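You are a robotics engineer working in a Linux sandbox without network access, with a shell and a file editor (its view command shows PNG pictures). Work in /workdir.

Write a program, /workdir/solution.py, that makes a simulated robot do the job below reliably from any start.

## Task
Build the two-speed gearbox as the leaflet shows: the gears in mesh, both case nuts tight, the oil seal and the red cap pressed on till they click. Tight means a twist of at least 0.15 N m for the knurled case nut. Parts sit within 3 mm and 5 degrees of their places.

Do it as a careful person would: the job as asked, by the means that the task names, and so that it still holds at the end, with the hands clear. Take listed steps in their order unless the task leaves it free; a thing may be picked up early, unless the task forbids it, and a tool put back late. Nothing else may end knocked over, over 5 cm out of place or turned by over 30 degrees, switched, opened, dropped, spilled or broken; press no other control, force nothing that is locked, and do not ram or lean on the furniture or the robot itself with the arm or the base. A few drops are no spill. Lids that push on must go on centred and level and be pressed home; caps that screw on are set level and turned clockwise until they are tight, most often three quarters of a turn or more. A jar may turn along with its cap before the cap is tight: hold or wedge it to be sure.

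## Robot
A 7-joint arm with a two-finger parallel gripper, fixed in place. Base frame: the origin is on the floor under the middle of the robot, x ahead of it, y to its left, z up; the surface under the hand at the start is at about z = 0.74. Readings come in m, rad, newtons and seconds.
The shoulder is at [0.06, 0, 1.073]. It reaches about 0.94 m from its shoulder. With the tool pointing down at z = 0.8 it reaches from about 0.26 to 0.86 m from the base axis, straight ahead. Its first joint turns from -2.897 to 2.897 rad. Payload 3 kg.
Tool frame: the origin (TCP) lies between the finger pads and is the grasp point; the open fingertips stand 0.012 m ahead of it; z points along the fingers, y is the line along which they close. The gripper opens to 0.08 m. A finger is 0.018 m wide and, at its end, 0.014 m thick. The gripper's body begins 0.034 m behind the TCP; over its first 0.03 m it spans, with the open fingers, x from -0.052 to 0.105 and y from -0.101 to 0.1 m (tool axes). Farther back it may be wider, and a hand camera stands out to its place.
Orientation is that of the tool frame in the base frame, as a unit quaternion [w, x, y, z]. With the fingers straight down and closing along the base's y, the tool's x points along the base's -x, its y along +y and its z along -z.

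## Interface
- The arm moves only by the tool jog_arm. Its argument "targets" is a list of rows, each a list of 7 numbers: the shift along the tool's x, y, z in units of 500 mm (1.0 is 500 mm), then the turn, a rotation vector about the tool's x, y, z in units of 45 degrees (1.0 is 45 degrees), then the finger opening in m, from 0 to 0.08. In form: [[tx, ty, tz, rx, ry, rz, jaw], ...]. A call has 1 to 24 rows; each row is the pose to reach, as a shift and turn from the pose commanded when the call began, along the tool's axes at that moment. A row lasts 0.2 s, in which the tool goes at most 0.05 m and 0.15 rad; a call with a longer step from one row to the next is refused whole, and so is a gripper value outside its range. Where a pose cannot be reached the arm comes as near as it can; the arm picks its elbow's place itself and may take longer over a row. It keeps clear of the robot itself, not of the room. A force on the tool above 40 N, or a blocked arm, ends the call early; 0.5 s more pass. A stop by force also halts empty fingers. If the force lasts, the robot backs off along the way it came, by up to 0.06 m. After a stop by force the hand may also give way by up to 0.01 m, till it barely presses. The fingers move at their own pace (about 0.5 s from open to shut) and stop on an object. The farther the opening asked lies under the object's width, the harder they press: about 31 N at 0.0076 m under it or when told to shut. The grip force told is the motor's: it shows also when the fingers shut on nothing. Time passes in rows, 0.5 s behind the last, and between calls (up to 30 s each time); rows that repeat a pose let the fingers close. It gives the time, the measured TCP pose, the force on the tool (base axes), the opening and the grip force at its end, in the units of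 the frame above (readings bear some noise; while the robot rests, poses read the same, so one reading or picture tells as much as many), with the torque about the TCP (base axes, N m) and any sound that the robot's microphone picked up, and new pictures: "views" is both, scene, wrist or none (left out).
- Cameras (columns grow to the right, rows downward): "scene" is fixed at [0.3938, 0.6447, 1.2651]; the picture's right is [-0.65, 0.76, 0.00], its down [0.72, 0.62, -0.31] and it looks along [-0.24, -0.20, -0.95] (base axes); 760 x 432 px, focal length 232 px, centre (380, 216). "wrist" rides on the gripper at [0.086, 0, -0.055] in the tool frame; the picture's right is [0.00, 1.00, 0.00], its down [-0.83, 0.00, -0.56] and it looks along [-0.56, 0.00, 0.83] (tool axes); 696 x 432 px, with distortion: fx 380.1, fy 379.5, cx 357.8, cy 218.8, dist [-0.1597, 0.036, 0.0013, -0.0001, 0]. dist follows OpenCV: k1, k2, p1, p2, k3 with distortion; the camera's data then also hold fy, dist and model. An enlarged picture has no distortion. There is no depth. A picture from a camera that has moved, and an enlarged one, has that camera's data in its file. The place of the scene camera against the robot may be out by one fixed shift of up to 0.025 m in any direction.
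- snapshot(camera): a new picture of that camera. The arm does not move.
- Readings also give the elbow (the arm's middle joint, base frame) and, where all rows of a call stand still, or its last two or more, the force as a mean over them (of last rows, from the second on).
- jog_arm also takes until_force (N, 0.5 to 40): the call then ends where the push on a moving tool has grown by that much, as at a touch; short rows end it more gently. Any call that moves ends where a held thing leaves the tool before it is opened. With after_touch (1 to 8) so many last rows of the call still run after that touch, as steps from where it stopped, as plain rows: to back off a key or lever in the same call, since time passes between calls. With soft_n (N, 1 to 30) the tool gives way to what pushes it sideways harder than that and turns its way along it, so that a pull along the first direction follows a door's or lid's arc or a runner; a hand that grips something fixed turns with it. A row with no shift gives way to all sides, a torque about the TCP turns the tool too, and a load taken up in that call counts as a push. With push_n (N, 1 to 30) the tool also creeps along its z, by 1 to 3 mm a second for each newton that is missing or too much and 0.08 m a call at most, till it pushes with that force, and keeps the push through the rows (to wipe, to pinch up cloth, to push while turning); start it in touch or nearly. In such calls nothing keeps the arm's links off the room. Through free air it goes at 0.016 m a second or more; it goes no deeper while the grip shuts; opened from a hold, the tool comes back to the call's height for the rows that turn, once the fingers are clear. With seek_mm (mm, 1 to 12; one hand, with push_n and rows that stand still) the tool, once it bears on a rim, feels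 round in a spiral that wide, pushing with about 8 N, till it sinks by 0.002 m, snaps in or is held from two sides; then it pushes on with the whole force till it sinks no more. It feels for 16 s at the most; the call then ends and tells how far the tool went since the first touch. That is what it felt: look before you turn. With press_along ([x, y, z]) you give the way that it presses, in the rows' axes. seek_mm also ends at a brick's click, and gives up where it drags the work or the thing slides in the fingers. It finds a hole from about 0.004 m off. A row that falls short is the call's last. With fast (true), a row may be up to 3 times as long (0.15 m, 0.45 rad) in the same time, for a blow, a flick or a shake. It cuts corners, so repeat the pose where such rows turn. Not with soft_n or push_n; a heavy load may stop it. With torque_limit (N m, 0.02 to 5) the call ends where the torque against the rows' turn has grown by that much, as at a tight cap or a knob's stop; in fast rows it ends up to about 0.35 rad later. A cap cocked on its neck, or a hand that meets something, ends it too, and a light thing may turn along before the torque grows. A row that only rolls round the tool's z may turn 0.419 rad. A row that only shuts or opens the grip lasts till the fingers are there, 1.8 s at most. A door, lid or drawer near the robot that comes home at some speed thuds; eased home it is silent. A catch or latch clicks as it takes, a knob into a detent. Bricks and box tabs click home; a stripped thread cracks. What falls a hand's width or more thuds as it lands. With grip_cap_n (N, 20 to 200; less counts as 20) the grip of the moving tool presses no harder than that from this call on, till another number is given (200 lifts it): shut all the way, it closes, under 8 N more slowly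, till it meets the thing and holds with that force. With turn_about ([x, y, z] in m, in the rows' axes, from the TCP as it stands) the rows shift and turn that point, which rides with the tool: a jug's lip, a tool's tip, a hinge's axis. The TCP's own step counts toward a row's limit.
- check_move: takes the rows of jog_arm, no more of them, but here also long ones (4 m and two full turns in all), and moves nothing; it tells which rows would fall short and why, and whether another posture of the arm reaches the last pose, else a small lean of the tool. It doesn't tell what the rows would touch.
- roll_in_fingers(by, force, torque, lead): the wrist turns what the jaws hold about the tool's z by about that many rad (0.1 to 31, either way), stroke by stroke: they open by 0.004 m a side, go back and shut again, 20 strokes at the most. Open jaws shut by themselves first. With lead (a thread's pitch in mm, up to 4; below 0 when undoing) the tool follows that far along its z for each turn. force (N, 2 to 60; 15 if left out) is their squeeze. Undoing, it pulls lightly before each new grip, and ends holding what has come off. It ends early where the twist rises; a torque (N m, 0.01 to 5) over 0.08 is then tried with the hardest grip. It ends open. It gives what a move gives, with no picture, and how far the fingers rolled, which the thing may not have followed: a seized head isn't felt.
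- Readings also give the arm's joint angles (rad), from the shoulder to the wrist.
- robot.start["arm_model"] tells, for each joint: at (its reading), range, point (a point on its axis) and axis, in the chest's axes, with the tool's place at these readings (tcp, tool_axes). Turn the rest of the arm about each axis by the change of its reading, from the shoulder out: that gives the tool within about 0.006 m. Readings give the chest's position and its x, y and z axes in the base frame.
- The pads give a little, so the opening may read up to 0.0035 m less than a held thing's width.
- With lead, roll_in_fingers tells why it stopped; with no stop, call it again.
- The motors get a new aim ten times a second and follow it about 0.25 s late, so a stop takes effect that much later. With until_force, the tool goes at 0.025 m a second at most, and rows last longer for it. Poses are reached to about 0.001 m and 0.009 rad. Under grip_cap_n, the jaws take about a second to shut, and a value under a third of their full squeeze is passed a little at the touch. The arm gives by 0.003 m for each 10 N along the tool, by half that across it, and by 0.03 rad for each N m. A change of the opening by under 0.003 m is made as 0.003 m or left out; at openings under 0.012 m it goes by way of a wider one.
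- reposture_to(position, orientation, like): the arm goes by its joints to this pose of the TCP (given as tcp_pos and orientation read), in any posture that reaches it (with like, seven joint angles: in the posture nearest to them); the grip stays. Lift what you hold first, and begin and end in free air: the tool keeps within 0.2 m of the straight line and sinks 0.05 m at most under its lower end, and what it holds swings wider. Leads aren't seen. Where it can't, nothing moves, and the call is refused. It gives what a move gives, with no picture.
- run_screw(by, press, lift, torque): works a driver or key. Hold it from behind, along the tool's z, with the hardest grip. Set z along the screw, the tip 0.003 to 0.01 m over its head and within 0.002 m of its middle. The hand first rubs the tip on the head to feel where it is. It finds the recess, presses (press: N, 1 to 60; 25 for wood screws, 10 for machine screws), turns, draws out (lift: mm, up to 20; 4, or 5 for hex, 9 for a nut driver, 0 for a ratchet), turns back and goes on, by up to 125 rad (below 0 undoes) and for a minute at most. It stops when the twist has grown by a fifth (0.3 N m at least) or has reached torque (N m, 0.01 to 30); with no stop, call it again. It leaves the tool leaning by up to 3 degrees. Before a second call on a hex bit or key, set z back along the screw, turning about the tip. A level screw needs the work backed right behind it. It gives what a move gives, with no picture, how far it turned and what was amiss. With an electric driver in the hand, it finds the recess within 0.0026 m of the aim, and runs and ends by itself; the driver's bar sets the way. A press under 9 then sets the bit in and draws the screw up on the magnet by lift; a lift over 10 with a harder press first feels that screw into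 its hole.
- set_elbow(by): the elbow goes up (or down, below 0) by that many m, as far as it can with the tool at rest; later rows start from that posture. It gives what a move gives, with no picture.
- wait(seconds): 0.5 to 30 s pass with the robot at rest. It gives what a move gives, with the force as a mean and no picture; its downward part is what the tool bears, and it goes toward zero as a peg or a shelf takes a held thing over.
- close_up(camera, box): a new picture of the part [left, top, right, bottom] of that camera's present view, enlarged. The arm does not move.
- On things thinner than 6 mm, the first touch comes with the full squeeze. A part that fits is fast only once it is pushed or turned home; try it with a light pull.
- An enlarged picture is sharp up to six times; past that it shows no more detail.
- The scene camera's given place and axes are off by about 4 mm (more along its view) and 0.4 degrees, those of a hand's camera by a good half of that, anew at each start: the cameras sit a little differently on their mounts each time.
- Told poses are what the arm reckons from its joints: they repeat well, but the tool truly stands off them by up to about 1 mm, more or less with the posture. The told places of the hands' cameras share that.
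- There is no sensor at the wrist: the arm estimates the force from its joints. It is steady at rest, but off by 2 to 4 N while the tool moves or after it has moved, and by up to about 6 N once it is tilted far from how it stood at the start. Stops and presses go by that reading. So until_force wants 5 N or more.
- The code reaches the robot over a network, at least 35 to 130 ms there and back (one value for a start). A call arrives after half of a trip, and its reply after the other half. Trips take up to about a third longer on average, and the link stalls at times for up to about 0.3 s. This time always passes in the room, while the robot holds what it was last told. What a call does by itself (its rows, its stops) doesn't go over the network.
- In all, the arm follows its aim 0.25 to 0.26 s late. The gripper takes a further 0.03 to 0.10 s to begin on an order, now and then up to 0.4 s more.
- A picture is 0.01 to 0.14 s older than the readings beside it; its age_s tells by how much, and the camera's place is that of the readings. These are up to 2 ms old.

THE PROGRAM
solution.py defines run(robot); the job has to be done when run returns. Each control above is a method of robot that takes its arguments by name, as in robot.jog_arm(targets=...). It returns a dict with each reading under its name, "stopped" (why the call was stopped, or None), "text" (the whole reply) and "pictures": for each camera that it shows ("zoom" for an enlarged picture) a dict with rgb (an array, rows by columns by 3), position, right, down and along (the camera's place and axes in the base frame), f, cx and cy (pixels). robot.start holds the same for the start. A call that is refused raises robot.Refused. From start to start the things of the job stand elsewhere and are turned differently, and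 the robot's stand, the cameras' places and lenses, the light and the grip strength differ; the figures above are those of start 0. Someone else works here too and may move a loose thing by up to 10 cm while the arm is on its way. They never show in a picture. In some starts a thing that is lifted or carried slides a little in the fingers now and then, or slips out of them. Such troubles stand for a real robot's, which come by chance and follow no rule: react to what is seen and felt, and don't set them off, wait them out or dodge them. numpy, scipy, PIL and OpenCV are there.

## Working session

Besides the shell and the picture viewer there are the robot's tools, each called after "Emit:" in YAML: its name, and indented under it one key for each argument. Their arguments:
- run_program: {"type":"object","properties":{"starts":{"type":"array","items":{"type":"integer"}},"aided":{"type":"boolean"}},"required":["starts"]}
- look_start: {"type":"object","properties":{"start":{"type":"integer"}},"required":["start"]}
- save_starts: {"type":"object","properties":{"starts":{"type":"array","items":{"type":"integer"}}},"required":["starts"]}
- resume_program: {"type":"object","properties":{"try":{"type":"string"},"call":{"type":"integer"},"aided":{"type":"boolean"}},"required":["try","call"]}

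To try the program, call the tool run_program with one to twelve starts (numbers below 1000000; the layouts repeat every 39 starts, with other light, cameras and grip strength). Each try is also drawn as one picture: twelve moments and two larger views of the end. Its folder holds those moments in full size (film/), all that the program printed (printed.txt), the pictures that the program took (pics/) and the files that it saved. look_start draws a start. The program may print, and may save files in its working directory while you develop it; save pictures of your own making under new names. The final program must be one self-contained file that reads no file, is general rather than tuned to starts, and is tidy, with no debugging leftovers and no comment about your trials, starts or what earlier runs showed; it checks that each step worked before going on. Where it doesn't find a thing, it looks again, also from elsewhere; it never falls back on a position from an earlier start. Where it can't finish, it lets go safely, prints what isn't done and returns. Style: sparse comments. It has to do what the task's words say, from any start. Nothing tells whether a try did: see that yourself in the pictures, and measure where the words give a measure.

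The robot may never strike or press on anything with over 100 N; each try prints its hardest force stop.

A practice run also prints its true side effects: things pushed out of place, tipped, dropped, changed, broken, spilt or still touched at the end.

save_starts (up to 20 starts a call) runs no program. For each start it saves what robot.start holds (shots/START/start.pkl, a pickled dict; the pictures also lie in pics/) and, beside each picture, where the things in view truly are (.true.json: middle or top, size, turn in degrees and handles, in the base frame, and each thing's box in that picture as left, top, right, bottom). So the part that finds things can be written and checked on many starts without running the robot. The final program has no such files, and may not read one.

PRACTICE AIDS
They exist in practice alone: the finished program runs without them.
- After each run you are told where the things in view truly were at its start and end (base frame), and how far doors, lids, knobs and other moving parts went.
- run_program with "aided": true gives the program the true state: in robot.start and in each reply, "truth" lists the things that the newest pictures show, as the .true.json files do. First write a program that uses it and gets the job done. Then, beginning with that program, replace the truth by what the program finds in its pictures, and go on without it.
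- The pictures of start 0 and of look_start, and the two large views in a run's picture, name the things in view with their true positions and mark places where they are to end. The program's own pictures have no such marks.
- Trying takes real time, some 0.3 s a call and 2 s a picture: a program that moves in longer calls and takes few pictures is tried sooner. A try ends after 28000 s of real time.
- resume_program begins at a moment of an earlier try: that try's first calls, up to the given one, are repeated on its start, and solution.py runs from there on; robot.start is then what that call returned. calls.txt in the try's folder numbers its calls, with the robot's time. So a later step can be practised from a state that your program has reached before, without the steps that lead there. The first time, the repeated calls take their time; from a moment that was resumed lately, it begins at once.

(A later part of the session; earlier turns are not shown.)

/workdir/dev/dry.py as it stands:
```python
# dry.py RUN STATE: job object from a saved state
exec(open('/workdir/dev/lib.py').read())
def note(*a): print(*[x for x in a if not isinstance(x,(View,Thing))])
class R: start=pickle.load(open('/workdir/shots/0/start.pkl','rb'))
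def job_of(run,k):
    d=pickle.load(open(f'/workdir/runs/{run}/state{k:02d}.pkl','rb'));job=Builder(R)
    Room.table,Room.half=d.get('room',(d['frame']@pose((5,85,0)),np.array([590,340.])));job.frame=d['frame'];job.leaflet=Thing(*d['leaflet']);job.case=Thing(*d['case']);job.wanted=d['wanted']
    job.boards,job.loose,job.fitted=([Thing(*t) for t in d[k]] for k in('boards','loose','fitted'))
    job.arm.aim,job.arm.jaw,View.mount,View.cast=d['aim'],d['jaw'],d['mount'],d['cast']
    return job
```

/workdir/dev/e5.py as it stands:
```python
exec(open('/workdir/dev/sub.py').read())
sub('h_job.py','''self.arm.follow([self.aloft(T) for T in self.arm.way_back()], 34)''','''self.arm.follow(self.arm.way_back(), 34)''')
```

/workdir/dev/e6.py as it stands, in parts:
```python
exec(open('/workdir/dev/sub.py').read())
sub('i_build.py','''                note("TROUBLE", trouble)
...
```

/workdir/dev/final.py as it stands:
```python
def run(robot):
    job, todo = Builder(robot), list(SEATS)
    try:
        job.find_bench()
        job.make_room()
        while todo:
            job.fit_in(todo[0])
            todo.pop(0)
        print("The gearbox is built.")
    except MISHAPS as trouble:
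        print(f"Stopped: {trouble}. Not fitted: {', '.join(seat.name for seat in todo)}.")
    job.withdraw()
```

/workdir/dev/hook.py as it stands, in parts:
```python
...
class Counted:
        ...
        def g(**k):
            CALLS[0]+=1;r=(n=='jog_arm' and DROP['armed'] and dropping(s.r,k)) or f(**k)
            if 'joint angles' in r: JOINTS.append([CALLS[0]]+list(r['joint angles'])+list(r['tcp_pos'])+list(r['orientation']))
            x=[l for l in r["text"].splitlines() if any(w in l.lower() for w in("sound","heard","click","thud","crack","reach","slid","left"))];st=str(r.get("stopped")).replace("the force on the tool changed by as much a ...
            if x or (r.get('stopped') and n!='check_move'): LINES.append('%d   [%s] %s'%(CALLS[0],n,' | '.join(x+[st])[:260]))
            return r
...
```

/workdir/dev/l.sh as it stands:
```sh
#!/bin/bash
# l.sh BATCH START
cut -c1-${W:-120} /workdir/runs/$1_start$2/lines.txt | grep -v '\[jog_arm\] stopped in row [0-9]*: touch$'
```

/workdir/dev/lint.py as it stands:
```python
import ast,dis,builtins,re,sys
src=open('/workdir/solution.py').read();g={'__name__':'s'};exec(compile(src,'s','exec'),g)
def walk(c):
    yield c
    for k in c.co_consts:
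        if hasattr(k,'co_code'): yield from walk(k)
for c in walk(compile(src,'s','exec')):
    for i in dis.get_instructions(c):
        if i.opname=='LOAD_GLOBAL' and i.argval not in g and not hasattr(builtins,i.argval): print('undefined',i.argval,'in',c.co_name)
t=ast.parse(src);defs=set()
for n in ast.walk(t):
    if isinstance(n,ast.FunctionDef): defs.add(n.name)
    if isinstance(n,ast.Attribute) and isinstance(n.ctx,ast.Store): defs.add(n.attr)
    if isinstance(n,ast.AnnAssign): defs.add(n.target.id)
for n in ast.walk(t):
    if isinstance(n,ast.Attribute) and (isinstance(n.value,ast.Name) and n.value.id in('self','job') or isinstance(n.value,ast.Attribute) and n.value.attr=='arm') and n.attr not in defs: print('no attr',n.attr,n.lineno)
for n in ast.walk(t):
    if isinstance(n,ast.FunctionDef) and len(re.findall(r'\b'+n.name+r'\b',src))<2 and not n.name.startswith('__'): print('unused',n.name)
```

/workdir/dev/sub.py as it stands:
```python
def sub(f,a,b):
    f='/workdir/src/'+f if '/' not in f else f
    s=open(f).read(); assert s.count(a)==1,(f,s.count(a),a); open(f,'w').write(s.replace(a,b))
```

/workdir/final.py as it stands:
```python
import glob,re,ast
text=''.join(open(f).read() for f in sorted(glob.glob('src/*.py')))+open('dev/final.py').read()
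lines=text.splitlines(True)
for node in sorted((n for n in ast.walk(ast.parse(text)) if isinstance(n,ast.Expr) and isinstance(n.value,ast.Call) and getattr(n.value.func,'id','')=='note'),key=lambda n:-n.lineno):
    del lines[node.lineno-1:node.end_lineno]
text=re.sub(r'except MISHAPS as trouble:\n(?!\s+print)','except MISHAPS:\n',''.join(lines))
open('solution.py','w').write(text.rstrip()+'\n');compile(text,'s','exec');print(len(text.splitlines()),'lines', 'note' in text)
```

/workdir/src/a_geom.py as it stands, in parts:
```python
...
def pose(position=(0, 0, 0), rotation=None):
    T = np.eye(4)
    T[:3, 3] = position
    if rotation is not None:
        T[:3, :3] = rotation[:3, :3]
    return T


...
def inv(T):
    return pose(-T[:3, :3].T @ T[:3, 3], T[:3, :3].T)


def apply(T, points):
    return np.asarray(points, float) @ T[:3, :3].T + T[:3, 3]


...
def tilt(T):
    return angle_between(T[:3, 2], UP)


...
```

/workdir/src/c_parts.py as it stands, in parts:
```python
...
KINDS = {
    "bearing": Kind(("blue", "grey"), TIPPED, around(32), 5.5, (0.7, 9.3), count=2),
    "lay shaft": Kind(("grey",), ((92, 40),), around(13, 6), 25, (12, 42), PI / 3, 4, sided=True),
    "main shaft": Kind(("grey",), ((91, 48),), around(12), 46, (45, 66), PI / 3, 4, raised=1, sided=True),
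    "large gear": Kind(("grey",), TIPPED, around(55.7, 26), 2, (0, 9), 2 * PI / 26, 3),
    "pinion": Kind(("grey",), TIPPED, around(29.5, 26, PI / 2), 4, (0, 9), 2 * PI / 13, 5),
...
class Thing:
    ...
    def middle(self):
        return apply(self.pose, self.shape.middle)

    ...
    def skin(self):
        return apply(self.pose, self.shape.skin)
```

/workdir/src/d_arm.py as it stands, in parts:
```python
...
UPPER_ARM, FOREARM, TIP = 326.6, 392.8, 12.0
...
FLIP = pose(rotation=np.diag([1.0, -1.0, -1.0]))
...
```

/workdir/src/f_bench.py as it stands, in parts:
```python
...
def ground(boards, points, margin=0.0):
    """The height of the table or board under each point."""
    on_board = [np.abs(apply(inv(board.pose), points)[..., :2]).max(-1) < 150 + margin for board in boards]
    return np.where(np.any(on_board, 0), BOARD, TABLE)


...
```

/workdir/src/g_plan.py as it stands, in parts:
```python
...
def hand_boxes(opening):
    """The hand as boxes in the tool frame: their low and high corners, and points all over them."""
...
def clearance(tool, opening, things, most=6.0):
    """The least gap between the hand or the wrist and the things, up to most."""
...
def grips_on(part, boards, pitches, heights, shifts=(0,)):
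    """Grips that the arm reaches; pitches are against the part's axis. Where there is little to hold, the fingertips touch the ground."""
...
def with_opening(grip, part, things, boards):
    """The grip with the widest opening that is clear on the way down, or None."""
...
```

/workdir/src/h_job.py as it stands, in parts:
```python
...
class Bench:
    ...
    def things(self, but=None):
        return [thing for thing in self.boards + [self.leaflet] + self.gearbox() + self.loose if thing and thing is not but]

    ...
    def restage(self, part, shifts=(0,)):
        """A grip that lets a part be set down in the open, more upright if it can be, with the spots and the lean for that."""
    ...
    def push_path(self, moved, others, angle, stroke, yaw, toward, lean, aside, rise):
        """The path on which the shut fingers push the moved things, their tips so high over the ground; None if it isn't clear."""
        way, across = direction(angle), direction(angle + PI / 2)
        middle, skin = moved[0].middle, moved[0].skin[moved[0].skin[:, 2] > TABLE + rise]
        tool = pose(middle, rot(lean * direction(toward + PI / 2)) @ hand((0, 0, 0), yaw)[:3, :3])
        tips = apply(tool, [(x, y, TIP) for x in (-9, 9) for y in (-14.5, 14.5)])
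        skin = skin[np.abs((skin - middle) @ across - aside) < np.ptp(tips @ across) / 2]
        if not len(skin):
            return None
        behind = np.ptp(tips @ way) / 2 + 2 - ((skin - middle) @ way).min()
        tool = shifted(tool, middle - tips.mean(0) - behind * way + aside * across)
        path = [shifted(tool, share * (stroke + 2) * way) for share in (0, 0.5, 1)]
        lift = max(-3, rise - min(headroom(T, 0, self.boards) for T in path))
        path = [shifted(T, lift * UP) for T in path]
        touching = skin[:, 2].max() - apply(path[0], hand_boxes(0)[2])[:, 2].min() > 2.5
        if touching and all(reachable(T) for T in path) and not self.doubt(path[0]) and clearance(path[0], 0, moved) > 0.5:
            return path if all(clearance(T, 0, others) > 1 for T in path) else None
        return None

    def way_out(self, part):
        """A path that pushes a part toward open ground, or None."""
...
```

```bash
cd /workdir; for s in 7 14; do W=150 dev/l.sh 050 $s | tail -n +6; echo; done; W=150 dev/l.sh 050 26 | sed -n 5,70p
```

```text
38 inspect#0 seal 0.67 [ 660.9 -469.6  752.9] tilt 180
40 inspect#1 seal 0.72 [ 658.6 -471.1  752.9] tilt 180
43 gripped seal 20.20 22 33.60
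46 held#2 seal 0.69 1.12 0.41 1.64 | -0.4 -0.6 0.2
49 set down seal 101.52 42.76
54 inspect#3 seal 0.81 [ 436.2 -432.2  759.9] tilt 90
57 inspect#4 seal 0.85 [ 436.1 -431.7  759.9] tilt 90
60 gripped seal 21.00 22 34.10
64 held#5 seal 0.77 -0.60 0.07 -0.74 | 0.2 -0.0 0.3
67 set down seal 22.85 11.83
72 inspect#6 seal 0.92 [ 436.5 -377.2  753. ] tilt 0
74 inspect#7 seal 0.78 [ 435.9 -377.7  753. ] tilt 0
77 gripped seal 20.40 22 34.00
79 held#8 seal 0.86 0.66 -0.33 -0.53 | 0.0 -0.0 -1.0
GOT tilt 0

38 inspect#1 seal 0.78 [665.7 200.3 753.1] tilt 180
42 gripped seal 20.50 22 40.90
45 held#2 seal 0.82 0.97 -0.07 -0.35 | 0.0 0.1 -0.1
48 set down seal 101.44 48.45
53 inspect#3 seal 0.80 [688.2 178.4 759.9] tilt 90
56 inspect#4 seal 0.84 [687.9 178.5 759.9] tilt 90
59 gripped seal 20.50 22 41.20
63 held#5 seal 0.79 -0.03 -1.62 -0.16 | 0.0 -0.8 0.0
66 set down seal 22.94 12.90
71 inspect#6 seal 0.92 [651.5 132.2 753. ] tilt 0
73 inspect#7 seal 0.82 [651.  132.3 753. ] tilt 0
76 gripped seal 20.80 22 41.20
78 held#8 seal 0.90 -0.25 0.10 0.60 | 0.2 0.0 1.2
GOT tilt 0

36 untwist [ 0.24  0.    0.    2.35 -1.45  0.56 -2.18] [ 0.13  0.    0.13  2.49  0.09  0.05 -3.23] [-0.57079298  0.58707188 -0.57405747]
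40 spot 10 20 [('selector ring', 29), ('pinion', 37)] missing 0
40 ==== state 0 bearing t=70 cpu=15
42 inspect#0 seal 0.64 [936.  127.2 753. ] tilt 180
47 push [-10.  25.  -0.] -0.50 -1.90 -1.00
52 spot 1 1 [('seal', 0)] missing 0
54 inspect#1 seal 0.65 [935.9 127.1 753. ] tilt 180
56 inspect#2 seal 0.77 [935.9 127.1 753. ] tilt 180
61 push [-10.  25.   0.] -0.20 -2.40 -0.60
66 spot 1 1 [('seal', 0)] missing 0
68 inspect#3 seal 0.65 [936. 127. 753.] tilt 180
70 inspect#4 seal 0.77 [936.  127.1 753. ] tilt 180
75 push [-10.  25.   0.] -0.80 -1.70 -0.90
80 spot 1 1 [('seal', 0)] missing 0
82 inspect#5 seal 0.65 [936.1 127.2 753. ] tilt 180
84 inspect#6 seal 0.78 [936.  127.2 753. ] tilt 180
89 push [-10.  25.   0.] -0.60 -2.10 -0.70
94 spot 1 1 [('seal', 0)] missing 0
96 inspect#7 seal 0.66 [936.1 127.1 753. ] tilt 180
98 inspect#8 seal 0.77 [936.1 127.2 753. ] tilt 180
103 push [-10.  25.   0.] 0.60 -2.60 -0.10
108 spot 1 1 [('seal', 0)] missing 0
110 inspect#9 seal 0.66 [936.1 127.1 753. ] tilt 180
112 inspect#10 seal 0.78 [936.2 127.2 753. ] tilt 180
117 push [-10.  25.   0.] 0.40 -1.80 -0.20
122 spot 1 1 [('seal', 0)] missing 0
124 inspect#11 seal 0.65 [936.1 127.1 753. ] tilt 180
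126 inspect#12 seal 0.77 [936.1 127.  753. ] tilt 180
131 push [-10.  25.   0.] 0.80 -2.00 -1.90
132 TROUBLE the seal could not be taken
137 spot 1 1 [('seal', 0)] missing 0
139 inspect#13 seal 0.65 [936.1 127.1 753. ] tilt 180
141 inspect#14 seal 0.77 [936.  127.1 753. ] tilt 180
146 push [-10.  25.   0.] -1.20 -2.20 -1.00
151 spot 1 1 [('seal', 0)] missing 0
153 inspect#15 seal 0.64 [935.9 127.1 753. ] tilt 180
155 inspect#16 seal 0.77 [936.  127.1 753. ] tilt 180
160 push [-10.  25.   0.] 0.50 -1.20 -0.50
165 spot 1 1 [('seal', 0)] missing 0
167 inspect#17 seal 0.66 [935.8 126.9 753. ] tilt 180
169 inspect#18 seal 0.78 [935.8 126.9 753. ] tilt 180
174 push [-10.  25.   0.] 0.50 -3.80 0.10
179 spot 1 1 [('seal', 0)] missing 0
181 inspect#19 seal 0.65 [935.9 127.3 753. ] tilt 180
183 inspect#20 seal 0.77 [936.  127.2 753. ] tilt 180
188 push [-10.  25.   0.] 0.10 -2.60 -1.00
193 spot 1 1 [('seal', 0)] missing 0
195 inspect#21 seal 0.65 [936.1 127.  753. ] tilt 180
197 inspect#22 seal 0.78 [936.  126.9 753. ] tilt 180
202 push [-10.  25.   0.] 0.10 -2.10 -0.10
207 spot 1 1 [('seal', 0)] missing 0
209 inspect#23 seal 0.65 [936.2 127.1 753. ] tilt 180
211 inspect#24 seal 0.78 [935.9 126.9 753. ] tilt 180
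216 push [-10.  25.   0.] 0.30 -2.90 0.60
221 spot 1 1 [('seal', 0)] missing 0
223 inspect#25 seal 0.64 [935.9 126.9 753. ] tilt 180
225 inspect#26 seal 0.77 [935.9 127.  753. ] tilt 180
230 push [-10.  25.   0.] -0.30 -2.10 -0.60
231 TROUBLE the seal could not be taken
236 spot 1 1 [('seal', 0)] missing 0
238 inspect#27 seal 0.64 [936.  127.2 753. ] tilt 180
240 inspect#28 seal 0.78 [936.1 127.1 753. ] tilt 180
245 push [-10.  25.   0.] 0.60 -2.40 -1.40
250 spot 1 1 [('seal', 0)] missing 0
252 inspect#29 seal 0.63 [936.2 127.3 753. ] tilt 180
254 inspect#30 seal 0.78 [936.  127.1 753. ] tilt 180
```

```bash
cd /workdir; cat > dev/t_push.py <<'E'
exec(open('/workdir/dev/dry.py').read())
job=job_of('050_start26',0)
t=next(t for t in job.loose if t.name=='seal');t.pose=pose((936,127.1,757),FLIP)
orig=job.push_path
def pp(*a):
    r=orig(*a)
    if r: print(np.round(a[2:],2))
    return r
job.push_path=pp
path=job.way_out(t)
for T in path:
    c=apply(T,[(x,y,TIP) for x in(-9,9) for y in(-14.5,14.5)])
    print(np.round(T[:3,3],1),np.round(T[:3,2],2),'clear',clearance(T,0,[t]),np.round(c-t.middle,1).tolist())
print(ground(job.boards,t.middle),[np.round(apply(inv(b.pose),t.middle)) for b in job.boards])
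E
python3 dev/t_push.py; sed -n 1,213p src/d_arm.py
```

```text
[ 1.96 25.    1.96  0.14 -0.6   0.    1.2 ]
[937.9 105.4 780.1] [ 0.56  0.08 -0.83] clear 6.0 [[0.7, -34.3, 10.5], [22.6, -23.9, 26.3], [-5.4, -17.5, 8.0], [16.5, -7.1, 23.8]]
[932.7 117.9 780.1] [ 0.56  0.08 -0.83] clear 3.8382600610626305 [[-4.5, -21.8, 10.5], [17.4, -11.4, 26.3], [-10.6, -5.1, 8.0], [11.3, 5.3, 23.8]]
[927.5 130.4 780.1] [ 0.56  0.08 -0.83] clear 5.713895464345985 [[-9.7, -9.3, 10.5], [12.3, 1.1, 26.3], [-15.8, 7.4, 8.0], [6.2, 17.8, 23.8]]
749.0 [array([691., 140.,  15.]), array([144., 132.,  14.])]
# ---------------------------------------------------------------- the arm

SHOULDER = np.array([60.0, 0.0, 1073.0])
UPPER_ARM, FOREARM, TIP = 326.6, 392.8, 12.0
WRIST_RADIUS, WRIST_DEPTH = 115.0, 72.0
CAMERA_TILT = np.arctan2(0.5627, 0.8267)
CAMERA = pose([85.8, 0, -55.0], np.c_[[0, 1, 0], [-np.cos(CAMERA_TILT), 0, -np.sin(CAMERA_TILT)],
                                      [-np.sin(CAMERA_TILT), 0, np.cos(CAMERA_TILT)]])
FLIP = pose(rotation=np.diag([1.0, -1.0, -1.0]))
ROLL_RANGE = (-3.45, 1.88)
HAND_HULL = np.array([(x * u, y * v, z) for x, y, z in ((10, 55, TIP), (19, 101, -34), (19, 101, -100), (55, 55, -100), (55, 55, -260))
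                      for u in (1, -1) for v in (1, -1)] + [(103, y, z) for y in (17, -17) for z in (-50, -100)])


def azimuth(point):
    return heading(np.asarray(point) - SHOULDER)


def hand(position, yaw, pitch=0.0):
    """Tool pose with the fingers down and the camera toward yaw; pitch lifts the camera's side."""
    return pose(position, (spin(yaw) @ FLIP)[:3, :3] @ rot([0, pitch, 0]))


def lean_and_yaw(T):
    lean = between(-UP, T[:3, 2])
    return rotvec(lean), heading(lean.T @ T[:3, 0])


def wrist_centre(T):
    flange = T[:3, 3] - 207 * T[:3, 2]
    return flange - 88 * unit(between(-UP, T[:3, 2]) @ direction(azimuth(flange)))


def wrist_hull(T):
    return wrist_centre(T) + WRIST_RADIUS * np.array([(1, 0, 0), (0, 1, 0), (-1, 0, 0), (0, -1, 0), (0, 0, 0)]) - WRIST_DEPTH * UP


def wrist_roll(T):
    """About what the last joint reads at this tool pose."""
    middle = np.mean(ROLL_RANGE)
    return middle + wrap(azimuth(wrist_centre(T)) - lean_and_yaw(T)[1] + PI - middle)


class Room:
    """The table's outline, once it has been seen. Walls may stand at its ends and behind it."""
    table, half = np.eye(4), np.array([np.inf, np.inf])

    @classmethod
    def inset(cls, points):
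        """How far the points keep within the table's outline."""
        return float((cls.half - np.abs(apply(inv(cls.table), points)[..., :2])).min())

    @classmethod
    def way_off(cls, T, margin):
        """The shift that keeps the hand and the wrist that far from the walls."""
        points = apply(inv(cls.table), np.vstack([apply(T, HAND_HULL), wrist_hull(T)]))
        right, back = np.maximum(0, points[:, :2].max(0) + margin - cls.half)
        left = max(0, margin - cls.half[0] - points[:, 0].min())
        return cls.table[:3, :3] @ (left - right, -back, 0)


def reachable(T, stretch=716.0):
    wrist = wrist_centre(T) - SHOULDER
    span, outward = norm(wrist), unit(wrist * (1, 1, 0))
    if not (240 < span < stretch and ROLL_RANGE[0] < wrist_roll(T) < ROLL_RANGE[1]):
        return False
    if wrist[2] + SHOULDER[2] < TABLE + 125 or Room.way_off(T, 5).any():
        return False
    forearm = angle_between(wrist, UP) + np.arccos((span ** 2 + FOREARM ** 2 - UPPER_ARM ** 2) / (2 * span * FOREARM)) + 0.21
    return PI - np.arctan2(T[:3, 2] @ outward, -T[2, 2]) - forearm > -0.42


def aimed_at(point, distance, yaw, slant):
    """Tool pose whose camera, on the side yaw and slant from the vertical, looks at point."""
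    T = hand((0, 0, 0), yaw, CAMERA_TILT - slant)
    camera = T @ CAMERA
    return shifted(T, point - camera[:3, 2] * distance - camera[:3, 3])


def upright_arm(T):
    """The tool pose shifted to where the upper arm stands upright."""
    for _ in range(3):
        T = shifted(T, SHOULDER + 380 * direction(azimuth(wrist_centre(T))) + 60 * UP - wrist_centre(T))
    return T


def sweep(a, b, step):
    """Poses from a to b that turn the wrist the way its joint allows."""
    (lean_a, yaw_a), (lean_b, yaw_b) = lean_and_yaw(a), lean_and_yaw(b)
    turn = wrap(azimuth(wrist_centre(b)) - azimuth(wrist_centre(a))) - wrist_roll(b) + wrist_roll(a)
    turn += wrap(yaw_b - yaw_a - turn)
    count = max(1, int(np.ceil(max(norm(b[:3, 3] - a[:3, 3]) / step, np.hypot(turn, norm(lean_b - lean_a)) / 0.13))))
    return [pose(a[:3, 3] + f * (b[:3, 3] - a[:3, 3]), rot(lean_a + f * (lean_b - lean_a)) @ hand((0, 0, 0), yaw_a + f * turn)[:3, :3])
            for f in np.arange(count + 1) / count]


def steps_between(a, b, step):
    count = int(np.ceil(max(norm(b[:3, 3] - a[:3, 3]) / step, norm(rotvec(inv(a) @ b)) / 0.14, 1) - 1e-6))
    return [blend(a, b, k / count) for k in range(1, count + 1)]


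class Trouble(Exception):
    """A step did not go as planned."""


MISHAPS = (Trouble, ValueError, IndexError, cv2.error)


class Arm:
    """Moves the tool to poses in the base frame, keeping track of the commanded pose."""

    def __init__(self, robot):
        self.robot, self.reply = robot, robot.start
        self.aim, self.jaw = self.tool, 80.0
        self.clicked = self.dropped = False

    @property
    def tool(self):
        w, x, y, z = self.reply["orientation"]
        return pose(1000 * np.array(self.reply["tcp_pos"]), Rotation.from_quat([x, y, z, w]).as_matrix())

    @property
    def joints(self):
        return [float(angle) for angle in self.reply["joint angles"]]

    @property
    def width(self):
        return 1000 * self.reply["grip_width"]

    @property
    def lag(self):
        return self.aim[:3, 3] - self.tool[:3, 3]

    def rows(self, poses, jaws):
        steps = [inv(self.aim) @ T for T in poses]
        return [[*map(float, s[:3, 3] / 500), *map(float, rotvec(s) / (PI / 4)), float(np.clip(jaw / 1000, 0, 0.08))]
                for s, jaw in zip(steps, jaws)]

    def send(self, poses, pressing=False, jaws=None, **options):
        """One call through the poses; tells whether it got to the last."""
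        line = [self.aim] + list(poses)
        try:
            self.reply = self.robot.jog_arm(targets=self.rows(poses, jaws or [self.jaw] * len(poses)), **options)
        except self.robot.Refused as refusal:
            raise Trouble(f"a move was refused ({refusal})") from refusal
        here, text = self.tool, self.reply["text"]
        self.clicked |= any("heard" in words and ("snap" in words or "click" in words) for words in text.splitlines())
        self.dropped |= "left the tool" in text
        if "on the row's line" in text:
            fine = [blend(a, b, f) for a, b in zip(line, line[1:]) for f in np.linspace(0, 1, 21)]
            self.aim = min(fine, key=lambda T: apart(T, here))
        elif self.reply["stopped"] or "out of reach" in text:
            self.aim = here
        else:
            self.aim = poses[-1]
            if not pressing:
                self.catch_up()
        return not self.reply["stopped"] and ("out of reach" not in text or apart(here, poses[-1]) < 3)

    def catch_up(self):
        """A lag beyond the arm's own slack means that the commanded pose is misjudged."""
        shift, turn = -self.lag, rotvec(self.tool @ inv(self.aim))
        shift *= max(0.0, 1 - 1.0 / (norm(shift) + 1e-9))
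        turn *= max(0.0, 1 - 0.010 / (norm(turn) + 1e-9))
        self.aim = pose(self.aim[:3, 3] + shift, rot(turn) @ self.aim[:3, :3])

    def follow(self, poses, step=48.0, rest=1, **options):
        """Goes through the poses in rows of at most that step; tells whether it got to the last."""
        poses, misses = poses + poses[-1:] * rest, 0
        while True:
            poses = [T for a, b in zip([self.aim] + poses, poses) for T in steps_between(a, b, step)]
            count = min(len(poses), 24)
            count = next((k for k in range(count) if norm(rotvec(inv(self.aim) @ poses[k])) > 2.9), count)
            arrived = self.send(poses[:count], **options)
            poses, misses = poses[count:], misses + (not arrived)
            if not poses or self.reply["stopped"] or misses > 1:
                return arrived and not poses

    @property
    def twisted(self):
        return abs(self.joints[2]) > 1.3

    def untwist(self):
        """Turns the upper arm back about its own length; while it stands upright, the tool hardly moves."""
        like, (x, y, z, w) = self.joints, Rotation.from_matrix(self.aim[:3, :3]).as_quat()
        like[:3] = float(wrap(like[0] + like[2])), 0.0, 0.0
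        with contextlib.suppress(self.robot.Refused):
            self.reply = self.robot.reposture_to(position=list(self.aim[:3, 3] / 1000), orientation=[w, x, y, z], like=like)
            self.catch_up()
        note("untwist", np.round(like, 2), np.round(self.joints, 2), self.lag)

    @property
    def cramped(self):
        """Whether the wrist has flipped over or stands near a stop."""
        twist, bend, roll = self.joints[4:]
        return abs(twist) > 1.6 or bend < -0.4 or not ROLL_RANGE[0] - 0.1 < roll < ROLL_RANGE[1] + 0.1

    def way_back(self):
        """Tool poses along which the joints return to the posture of the start, with the wrist rolled to its middle."""
        model = {key: np.array(value) for key, value in self.robot.start["arm_model"].items()}
        way = []
        for joints in np.linspace(self.joints, [*model["at"][:6], np.mean(ROLL_RANGE)], 30)[1:]:
            T = pose(1000 * model["tcp"], model["tool_axes"].T)
            for turn, point, axis in list(zip(joints - model["at"], 1000 * model["point"], model["axis"]))[::-1]:
                T = pose(point, rot(turn * axis)) @ shifted(T, -point)
            way.append(shifted(T, SHOULDER[2] * UP))
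        return way

    def grip(self, opening):
        self.jaw, self.dropped = opening, False
        self.send([self.aim], pressing=True)
```

```bash
cd /workdir; cat > /tmp/p.py <<'E'
exec(open('/workdir/dev/sub.py').read())
sub('h_job.py','''        touching = skin[:, 2].max() - apply(path[0], hand_boxes(0)[2])[:, 2].min() > 2.5
''','''        touching = skin[:, 2].max() - tips[:, 2].min() - (path[0][2, 3] - middle[2]) > 2.5 and clearance(path[1], 0, moved) < 0
''')
E
python3 /tmp/p.py; cat >> dev/t_push.py <<'E'
for flip in(0,1):
    t.pose=pose((936,127.1,757),FLIP) if flip else pose((936,127.1,749))
    low,high=KINDS['seal'].span
    heights=np.linspace(low + 1, high - 1, 6) if flip else TIP + np.linspace(2,3.3,3)
    G=list(grips_on(t,job.boards,np.radians(np.arange(-180,180,5)),heights))
    G2=[g for g in G if with_opening(g,t,job.things(but=t),job.boards)]
    print(flip,len(G),len(G2),[(round(np.degrees(tilt(t.pose@g.local@FLIP))),round(g.cost,1)) for g in G2][:20],job.restage(t) is not None)
E
python3 dev/t_push.py
```

```text
[ 1.57 25.    3.14  0.14 -0.6   0.    1.2 ]
[929.3  98.5 766.3] [ 0.56  0.08 -0.83] clear 2.1151285478427937 [[7.8, -42.2, 7.3], [7.1, -13.4, 9.6], [-7.1, -41.8, -2.8], [-7.8, -12.9, -0.4]]
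[929.3 112.  766.3] [ 0.56  0.08 -0.83] clear -1.0 [[7.8, -28.7, 7.3], [7.1, 0.1, 9.6], [-7.1, -28.3, -2.8], [-7.8, 0.6, -0.4]]
[929.3 125.5 766.3] [ 0.56  0.08 -0.83] clear -1.0 [[7.8, -15.2, 7.3], [7.1, 13.6, 9.6], [-7.1, -14.8, -2.8], [-7.8, 14.1, -0.4]]
749.0 [array([691., 140.,  15.]), array([144., 132.,  14.])]
0 3 2 [(40, np.float64(7.1)), (40, np.float64(7.0))] True
1 0 0 [] False
```

```bash
cd /workdir; python3 final.py; python3 dev/lint.py | head; wc -l solution.py; cp solution.py bak/final_02.py; rm -rf bak/src_08; cp -r src bak/src_08; df -h . | tail -1
```

```text
2164 lines False
no attr NORMALS 129
unused run
2164 solution.py
/dev/vda        252G  6.2G   75G   8% /
```

Emit:
run_program:
  starts: [133,136,138,139,140,142]

```text
start 133: the program ran to its end; ended at 1273 s after 721 calls; force stops 0; side effects: none; picture: runs/051_start133/film.png
truly, at the start (base frame, m): gearbox case middle [0.555, -0.203, 0.787], turned -90.0 degrees; ball bearing middle [0.51, -0.093, 0.752], turned -9.0 degrees; ball bearing middle [0.41, -0.048, 0.754], turned -90.0 degrees; long main shaft middle [0.48, 0.017, 0.791], turned -90.0 degrees; short lay shaft middle [0.532, 0.085, 0.777], turned 43.0 degrees; large gear middle [0.406, -0.345, 0.753], turned 149.0 degrees; small pinion middle [0.379, -0.586, 0.753], turned -2.0 degrees; black selector ring middle [0.467, -0.456, 0.755], turned -141.0 degrees; large brass gear middle [0.397, -0.509, 0.753], turned 126.0 degrees; small brass gear middle [0.464, -0.622, 0.752], turned 77.0 degrees; thrust washer middle [0.489, -0.539, 0.758], turned -90.0 degrees; brass dowel middle [0.365, -0.116, 0.751], turned 46.0 degrees; brass dowel middle [0.589, 0.206, 0.76], turned -69.0 degrees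; green case gasket middle [0.443, 0.134, 0.758], turned -90.0 degrees; gearbox cover middle [0.635, 0.105, 0.773], turned 162.0 degrees; chain sprocket middle [0.581, -0.342, 0.753], turned -28.0 degrees
truly, at the end (base frame, m): gearbox case middle [0.555, -0.2, 0.787], turned -86.0 degrees; green case gasket middle [0.556, -0.2, 0.785], turned -86.0 degrees; gearbox cover middle [0.556, -0.2, 0.809], turned -86.0 degrees; chain sprocket middle [0.555, -0.181, 0.841], turned 4.0 degrees; knurled case nut middle [0.559, -0.257, 0.828], turned -94.0 degrees; knurled case nut middle [0.551, -0.142, 0.828], turned -147.0 degrees; red shaft cap middle [0.555, -0.181, 0.852], turned -159.0 degrees; gearbox shaft board middle [0.515, 0.062, 0.75], turned -90.0 degrees; gearbox leaflet middle [0.828, -0.165, 0.873], turned -89.0 degrees; gear board middle [0.494, -0.469, 0.748], turned -90.0 degrees
Trouble with the pinion: stopped in row 12: the held thing left the tool
Trouble with the small brass gear: stopped in row 4: the held thing left the tool
Trouble with the small brass gear: stopped in row 17: the held thing left the tool
The gearbox is built.

start 136: the program ran to its end; ended at 1488 s after 809 calls; force stops 1, the hardest at 40 N; side effects: none; picture: runs/051_start136/film.png
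truly, at the start (base frame, m): gearbox case middle [0.245, 0.585, 0.787], turned -5.0 degrees; ball bearing middle [0.068, 0.397, 0.754], turned 63.0 degrees; ball bearing middle [0.076, 0.661, 0.751], turned -56.0 degrees; long main shaft middle [0.005, 0.475, 0.791], turned -7.0 degrees; short lay shaft middle [0.107, 0.376, 0.768], turned 82.0 degrees; large gear middle [0.455, 0.364, 0.753], turned 66.0 degrees; small pinion middle [0.553, 0.372, 0.753], turned 123.0 degrees; black selector ring middle [0.615, 0.554, 0.755], turned 70.0 degrees; bronze spacer middle [0.451, 0.545, 0.755], turned -75.0 degrees; large brass gear middle [0.526, 0.633, 0.753], turned 143.0 degrees; small brass gear middle [0.517, 0.443, 0.753], turned -140.0 degrees; thrust washer middle [0.62, 0.495, 0.758], turned 3.0 degrees; green case gasket middle [-0.115, 0.452, 0.758], turned -7.0 degrees; gearbox cover middle [-0.088, 0.649, 0.773], turned 125.0 degrees; chain sprocket middle [0.655, 0.656, 0.751], turned -25.0 degrees; knurled case nut middle [-0.13, 0.348, 0.746], turned 98.0 degrees
truly, at the end (base frame, m): gearbox case middle [0.244, 0.585, 0.787], turned -5.0 degrees; long main shaft middle [0.225, 0.587, 0.811], turned -31.0 degrees; green case gasket middle [0.244, 0.585, 0.785], turned -5.0 degrees; gearbox cover middle [0.244, 0.585, 0.809], turned -5.0 degrees; chain sprocket middle [0.653, 0.679, 0.744], turned -28.0 degrees; knurled case nut middle [0.187, 0.59, 0.828], turned 82.0 degrees; knurled case nut middle [0.302, 0.58, 0.828], turned -102.0 degrees; green oil seal middle [0.225, 0.587, 0.832], turned -147.0 degrees; red shaft cap middle [0.498, 0.553, 0.755], turned -94.0 degrees; gear board middle [0.55, 0.497, 0.748], turned 3.0 degrees; gearbox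 leaflet middle [0.33, 0.814, 0.873], turned -4.0 degrees
Trouble with the selector ring: the fingers missed the selector ring
Trouble with the nut: a pose is out of reach
Trouble with the nut: a pose is out of reach
Trouble with the sprocket: there is no grip on the sprocket
Trouble with the sprocket: there is no grip on the sprocket
Trouble with the sprocket: there is no grip on the sprocket
Trouble with the sprocket: there is no grip on the sprocket
Trouble with the sprocket: there is no grip on the sprocket
Trouble with the sprocket: there is no grip on the sprocket
Trouble with the sprocket: there is no grip on the sprocket
Trouble with the sprocket: there is no grip on the sprocket
Trouble with the sprocket: there is no grip on the sprocket
Trouble with the sprocket: there is no grip on the sprocket
Trouble with the sprocket: there is no grip on the sprocket
Trouble with the sprocket: there is no grip on the sprocket
Trouble with the sprocket: there is no grip on the sprocket
Trouble with the sprocket: there is no grip on the sprocket
Trouble with the sprocket: there is no grip on the sprocket
Trouble with the sprocket: there is no grip on the sprocket
Stopped: the sprocket is not fitted. Not fitted: sprocket, cap.

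start 138: the program ran to its end; ended at 1178 s after 669 calls; force stops 0; side effects: none; picture: runs/051_start138/film.png
truly, at the start (base frame, m): gearbox case middle [0.502, -0.153, 0.787], turned 96.0 degrees; ball bearing middle [0.373, -0.014, 0.752], turned 91.0 degrees; ball bearing middle [0.358, 0.059, 0.745], turned -63.0 degrees; long main shaft middle [0.492, 0.059, 0.791], turned -89.0 degrees; short lay shaft middle [0.672, 0.05, 0.777], turned 100.0 degrees; large gear middle [0.388, -0.322, 0.753], turned 114.0 degrees; small pinion middle [0.366, -0.391, 0.753], turned -11.0 degrees; black selector ring middle [0.539, -0.549, 0.755], turned -146.0 degrees; large brass gear middle [0.492, -0.286, 0.753], turned -88.0 degrees; small brass gear middle [0.614, -0.473, 0.753], turned -110.0 degrees; brass dowel middle [0.628, 0.113, 0.76], turned -107.0 degrees; brass dowel middle [0.534, 0.125, 0.76], turned -42.0 degrees; green case gasket middle [0.453, 0.176, 0.758], turned -89.0 degrees; gearbox cover middle [0.677, 0.21, 0.771], turned -74.0 degrees; chain sprocket middle [0.577, -0.294, 0.753], turned 24.0 degrees; knurled case nut middle [0.661, -0.033, 0.755], turned 0.0 degrees
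truly, at the end (base frame, m): gearbox case middle [0.502, -0.153, 0.787], turned 96.0 degrees; green case gasket middle [0.502, -0.153, 0.785], turned 96.0 degrees; gearbox cover middle [0.502, -0.153, 0.809], turned 96.0 degrees; chain sprocket middle [0.504, -0.173, 0.84], turned 62.0 degrees; knurled case nut middle [0.508, -0.211, 0.828], turned -45.0 degrees; knurled case nut middle [0.496, -0.096, 0.828], turned -124.0 degrees; red shaft cap middle [0.504, -0.173, 0.851], turned -168.0 degrees; gear board middle [0.491, -0.41, 0.748], turned -90.0 degrees; gearbox shaft board middle [0.526, 0.104, 0.75], turned -89.0 degrees; gearbox leaflet middle [0.827, -0.121, 0.873], turned -89.0 degrees
Trouble with the spacer: stopped in row 7: the held thing left the tool
The gearbox is built.

start 139: the program ran to its end; ended at 1128 s after 648 calls; force stops 0; side effects: none; picture: runs/051_start139/film.png
truly, at the start (base frame, m): gearbox case middle [0.584, -0.205, 0.787], turned -84.0 degrees; ball bearing middle [0.605, 0.075, 0.754], turned 82.0 degrees; ball bearing middle [0.435, -0.09, 0.75], turned -173.0 degrees; long main shaft middle [0.468, 0.024, 0.791], turned -91.0 degrees; short lay shaft middle [0.661, 0.049, 0.768], turned 29.0 degrees; large gear middle [0.597, -0.464, 0.753], turned -157.0 degrees; small pinion middle [0.355, -0.375, 0.752], turned -173.0 degrees; black selector ring middle [0.641, -0.613, 0.755], turned 153.0 degrees; large brass gear middle [0.494, -0.618, 0.753], turned -89.0 degrees; small brass gear middle [0.478, -0.33, 0.753], turned -84.0 degrees; brass dowel middle [0.521, -0.05, 0.76], turned 145.0 degrees; brass dowel middle [0.53, 0.188, 0.76], turned 149.0 degrees; green case gasket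 middle [0.434, 0.142, 0.758], turned -91.0 degrees; gearbox cover middle [0.659, 0.204, 0.769], turned -48.0 degrees; chain sprocket middle [0.476, -0.409, 0.753], turned 73.0 degrees; knurled case nut middle [0.568, -0.073, 0.755], turned 67.0 degrees
truly, at the end (base frame, m): gearbox case middle [0.585, -0.205, 0.787], turned -84.0 degrees; green case gasket middle [0.585, -0.205, 0.785], turned -84.0 degrees; gearbox cover middle [0.586, -0.205, 0.809], turned -83.0 degrees; chain sprocket middle [0.583, -0.185, 0.84], turned 71.0 degrees; knurled case nut middle [0.579, -0.147, 0.828], turned 29.0 degrees; knurled case nut middle [0.592, -0.262, 0.828], turned -20.0 degrees; red shaft cap middle [0.583, -0.185, 0.851], turned 45.0 degrees; gearbox shaft board middle [0.504, 0.068, 0.75], turned -91.0 degrees; gearbox leaflet middle [0.808, -0.257, 0.873], turned -86.0 degrees; gear board middle [0.512, -0.468, 0.748], turned -88.0 degrees
The gearbox is built.

start 140: the program ran to its end; ended at 1141 s after 669 calls; force stops 0; side effects: none; picture: runs/051_start140/film.png
truly, at the start (base frame, m): gearbox case middle [0.571, 0.355, 0.787], turned -45.0 degrees; ball bearing middle [0.434, 0.591, 0.754], turned 148.0 degrees; ball bearing middle [0.495, 0.479, 0.754], turned 168.0 degrees; long main shaft middle [0.363, 0.457, 0.791], turned -45.0 degrees; short lay shaft middle [0.284, 0.378, 0.777], turned 47.0 degrees; large gear middle [0.541, 0.159, 0.753], turned -146.0 degrees; small pinion middle [0.678, 0.238, 0.753], turned 63.0 degrees; black selector ring middle [0.658, -0.014, 0.755], turned 76.0 degrees; bronze spacer middle [0.808, 0.09, 0.755], turned 92.0 degrees; large brass gear middle [0.741, 0.146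, 0.753], turned -35.0 degrees; small brass gear middle [0.86, 0.117, 0.753], turned 10.0 degrees; thrust washer middle [0.764, 0.073, 0.758], turned -46.0 degrees; green case gasket middle [0.254, 0.514, 0.758], turned -45.0 degrees; gearbox cover middle [0.301, 0.66, 0.773], turned -38.0 degrees; chain sprocket middle [0.739, 0.324, 0.752], turned 27.0 degrees; knurled case nut middle [0.416, 0.467, 0.755], turned -22.0 degrees
truly, at the end (base frame, m): gearbox case middle [0.571, 0.354, 0.787], turned -45.0 degrees; green case gasket middle [0.571, 0.353, 0.785], turned -44.0 degrees; gearbox cover middle [0.571, 0.354, 0.809], turned -44.0 degrees; chain sprocket middle [0.557, 0.367, 0.84], turned 57.0 degrees; knurled case nut middle [0.612, 0.313, 0.828], turned -84.0 degrees; knurled case nut middle [0.53, 0.394, 0.828], turned -165.0 degrees; red shaft cap middle [0.557, 0.367, 0.851], turned -52.0 degrees; gearbox shaft board middle [0.356, 0.514, 0.75], turned -45.0 degrees; gear board middle [0.719, 0.126, 0.748], turned -46.0 degrees; gearbox leaflet middle [0.761, 0.525, 0.873], turned -46.0 degrees
Trouble with the pinion: the fingers missed the pinion
The gearbox is built.

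start 142: the program ran to its end; ended at 993 s after 527 calls; force stops 0; side effects: none; picture: runs/051_start142/film.png
truly, at the start (base frame, m): gearbox case middle [0.606, 0.454, 0.787], turned -46.0 degrees; ball bearing middle [0.383, 0.46, 0.754], turned 25.0 degrees; ball bearing middle [0.358, 0.41, 0.754], turned 49.0 degrees; long main shaft middle [0.361, 0.533, 0.791], turned -39.0 degrees; short lay shaft middle [0.421, 0.625, 0.777], turned -114.0 degrees; large gear middle [0.704, 0.207, 0.753], turned 149.0 degrees; small pinion middle [0.865, 0.202, 0.753], turned 97.0 degrees; black selector ring middle [0.66, 0.129, 0.755], turned -124.0 degrees; bronze spacer middle [0.705, 0.341, 0.755], turned 11.0 degrees; large brass gear middle [0.773, 0.265, 0.753], turned 140.0 degrees; small brass gear middle [0.836, 0.125, 0.753], turned -44.0 degrees; thrust washer middle [0.777, 0.164, 0.758], turned -48.0 degrees; green case gasket middle [0.247, 0.577, 0.758], turned -39.0 degrees; gearbox cover middle [0.339, 0.718, 0.773], turned -7.0 degrees; chain sprocket middle [0.58, 0.208, 0.753], turned -10.0 degrees; knurled case nut middle [0.562, 0.608, 0.75], turned -107.0 degrees
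truly, at the end (base frame, m): gearbox case middle [0.605, 0.456, 0.787], turned -48.0 degrees; long main shaft middle [0.592, 0.47, 0.811], turned -62.0 degrees; green case gasket middle [0.605, 0.456, 0.785], turned -49.0 degrees; gearbox cover middle [0.605, 0.456, 0.809], turned -48.0 degrees; chain sprocket middle [0.58, 0.208, 0.753], turned -10.0 degrees; knurled case nut middle [0.563, 0.608, 0.75], turned -107.0 degrees; knurled case nut middle [0.643, 0.412, 0.828], turned -80.0 degrees; green oil seal middle [0.832, 0.285, 0.753], turned 46.0 degrees; red shaft cap middle [0.634, 0.084, 0.746], turned 44.0 degrees; gear board middle [0.734, 0.22, 0.748], turned -48.0 degrees; gearbox leaflet middle [0.822, 0.544, 0.873], turned -42.0 degrees
Trouble with the nut: there is no grip on the nut
Trouble with the nut: there is no grip on the nut
Trouble with the nut: there is no grip on the nut
Trouble with the nut: there is no grip on the nut
Trouble with the nut: there is no grip on the nut
Trouble with the nut: there is no place to look from
Trouble with the nut: there is no place to look from
Trouble with the nut: there is no place to look from
Trouble with the nut: there is no place to look from
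Trouble with the nut: there is no place to look from
Trouble with the nut: there is no place to look from
Trouble with the nut: there is no place to look from
Trouble with the nut: there is no place to look from
Trouble with the nut: there is no place to look from
Trouble with the nut: there is no place to look from
Trouble with the nut: there is no place to look from
Stopped: the nut is not fitted. Not fitted: nut, seal, sprocket, cap.
```

```bash
cd /workdir; ls runs/051_start136 runs/051_start142; ls runs/051_start136/pics | grep png | tail -40 | tr '\n' ' '; echo;  ls runs/051_start142/pics | grep png | tr '\n' ' '
```

```text
runs/051_start136:
calls.txt
film
film.png
pics
printed.txt
solution.py

runs/051_start142:
calls.txt
film
film.png
pics
printed.txt
solution.py
772_zoom.png 776_zoom.png 777_zoom.png 779_zoom.png 783_zoom.png 784_zoom.png 786_zoom.png 791_zoom.png 792_zoom.png 794_zoom.png 798_zoom.png 799_zoom.png 801_zoom.png 805_zoom.png 806_zoom.png 808_zoom.png 812_zoom.png 813_zoom.png 815_zoom.png 819_zoom.png 820_zoom.png 822_zoom.png 827_zoom.png 828_zoom.png 830_zoom.png 834_zoom.png 835_zoom.png 837_zoom.png 841_zoom.png 842_zoom.png 844_zoom.png 848_zoom.png 849_zoom.png 851_zoom.png 855_zoom.png 856_zoom.png 858_zoom.png 862_zoom.png 863_zoom.png 866_zoom.png 
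000_scene.png 000_wrist.png 002_zoom.png 005_zoom.png 008_zoom.png 010_zoom.png 013_zoom.png 015_zoom.png 018_zoom.png 020_zoom.png 026_zoom.png 031_zoom.png 036_zoom.png 041_zoom.png 046_zoom.png 048_zoom.png 051_zoom.png 053_zoom.png 059_zoom.png 062_zoom.png 069_zoom.png 070_zoom.png 081_zoom.png 082_zoom.png 085_zoom.png 092_zoom.png 093_zoom.png 103_zoom.png 104_zoom.png 107_zoom.png 114_zoom.png 115_zoom.png 125_zoom.png 126_zoom.png 128_zoom.png 135_zoom.png 136_zoom.png 148_zoom.png 149_zoom.png 151_zoom.png 158_zoom.png 159_zoom.png 169_zoom.png 170_zoom.png 172_zoom.png 173_zoom.png 176_zoom.png 177_zoom.png 179_zoom.png 186_zoom.png 187_zoom.png 198_zoom.png 199_zoom.png 201_zoom.png 207_zoom.png 208_zoom.png 218_zoom.png 219_zoom.png 221_zoom.png 222_zoom.png 225_zoom.png 231_zoom.png 232_zoom.png 242_zoom.png 243_zoom.png 245_zoom.png 246_zoom.png 248_zoom.png 255_zoom.png 256_zoom.png 264_zoom.png 265_zoom.png 268_zoom.png 269_zoom.png 271_zoom.png 277_zoom.png 278_zoom.png 288_zoom.png 289_zoom.png 291_zoom.png 297_zoom.png 299_zoom.png 308_zoom.png 309_zoom.png 311_zoom.png 318_zoom.png 319_zoom.png 328_zoom.png 329_zoom.png 333_zoom.png 339_zoom.png 340_zoom.png 351_zoom.png 352_zoom.png 354_zoom.png 356_zoom.png 358_zoom.png 360_zoom.png 362_zoom.png 364_zoom.png 366_zoom.png 369_zoom.png 375_zoom.png 376_zoom.png 385_zoom.png 386_zoom.png 389_zoom.png 395_zoom.png 396_zoom.png 405_zoom.png 406_zoom.png 409_zoom.png 415_zoom.png 416_zoom.png 423_zoom.png 424_zoom.png 484_zoom.png 485_zoom.png 507_zoom.png 508_zoom.png 510_zoom.png 512_zoom.png 516_zoom.png 519_zoom.png 521_zoom.png 523_zoom.png 525_zoom.png 527_zoom.png 529_zoom.png 533_zoom.png 538_zoom.png 542_zoom.png 546_zoom.png 550_zoom.png 552_zoom.png 
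```

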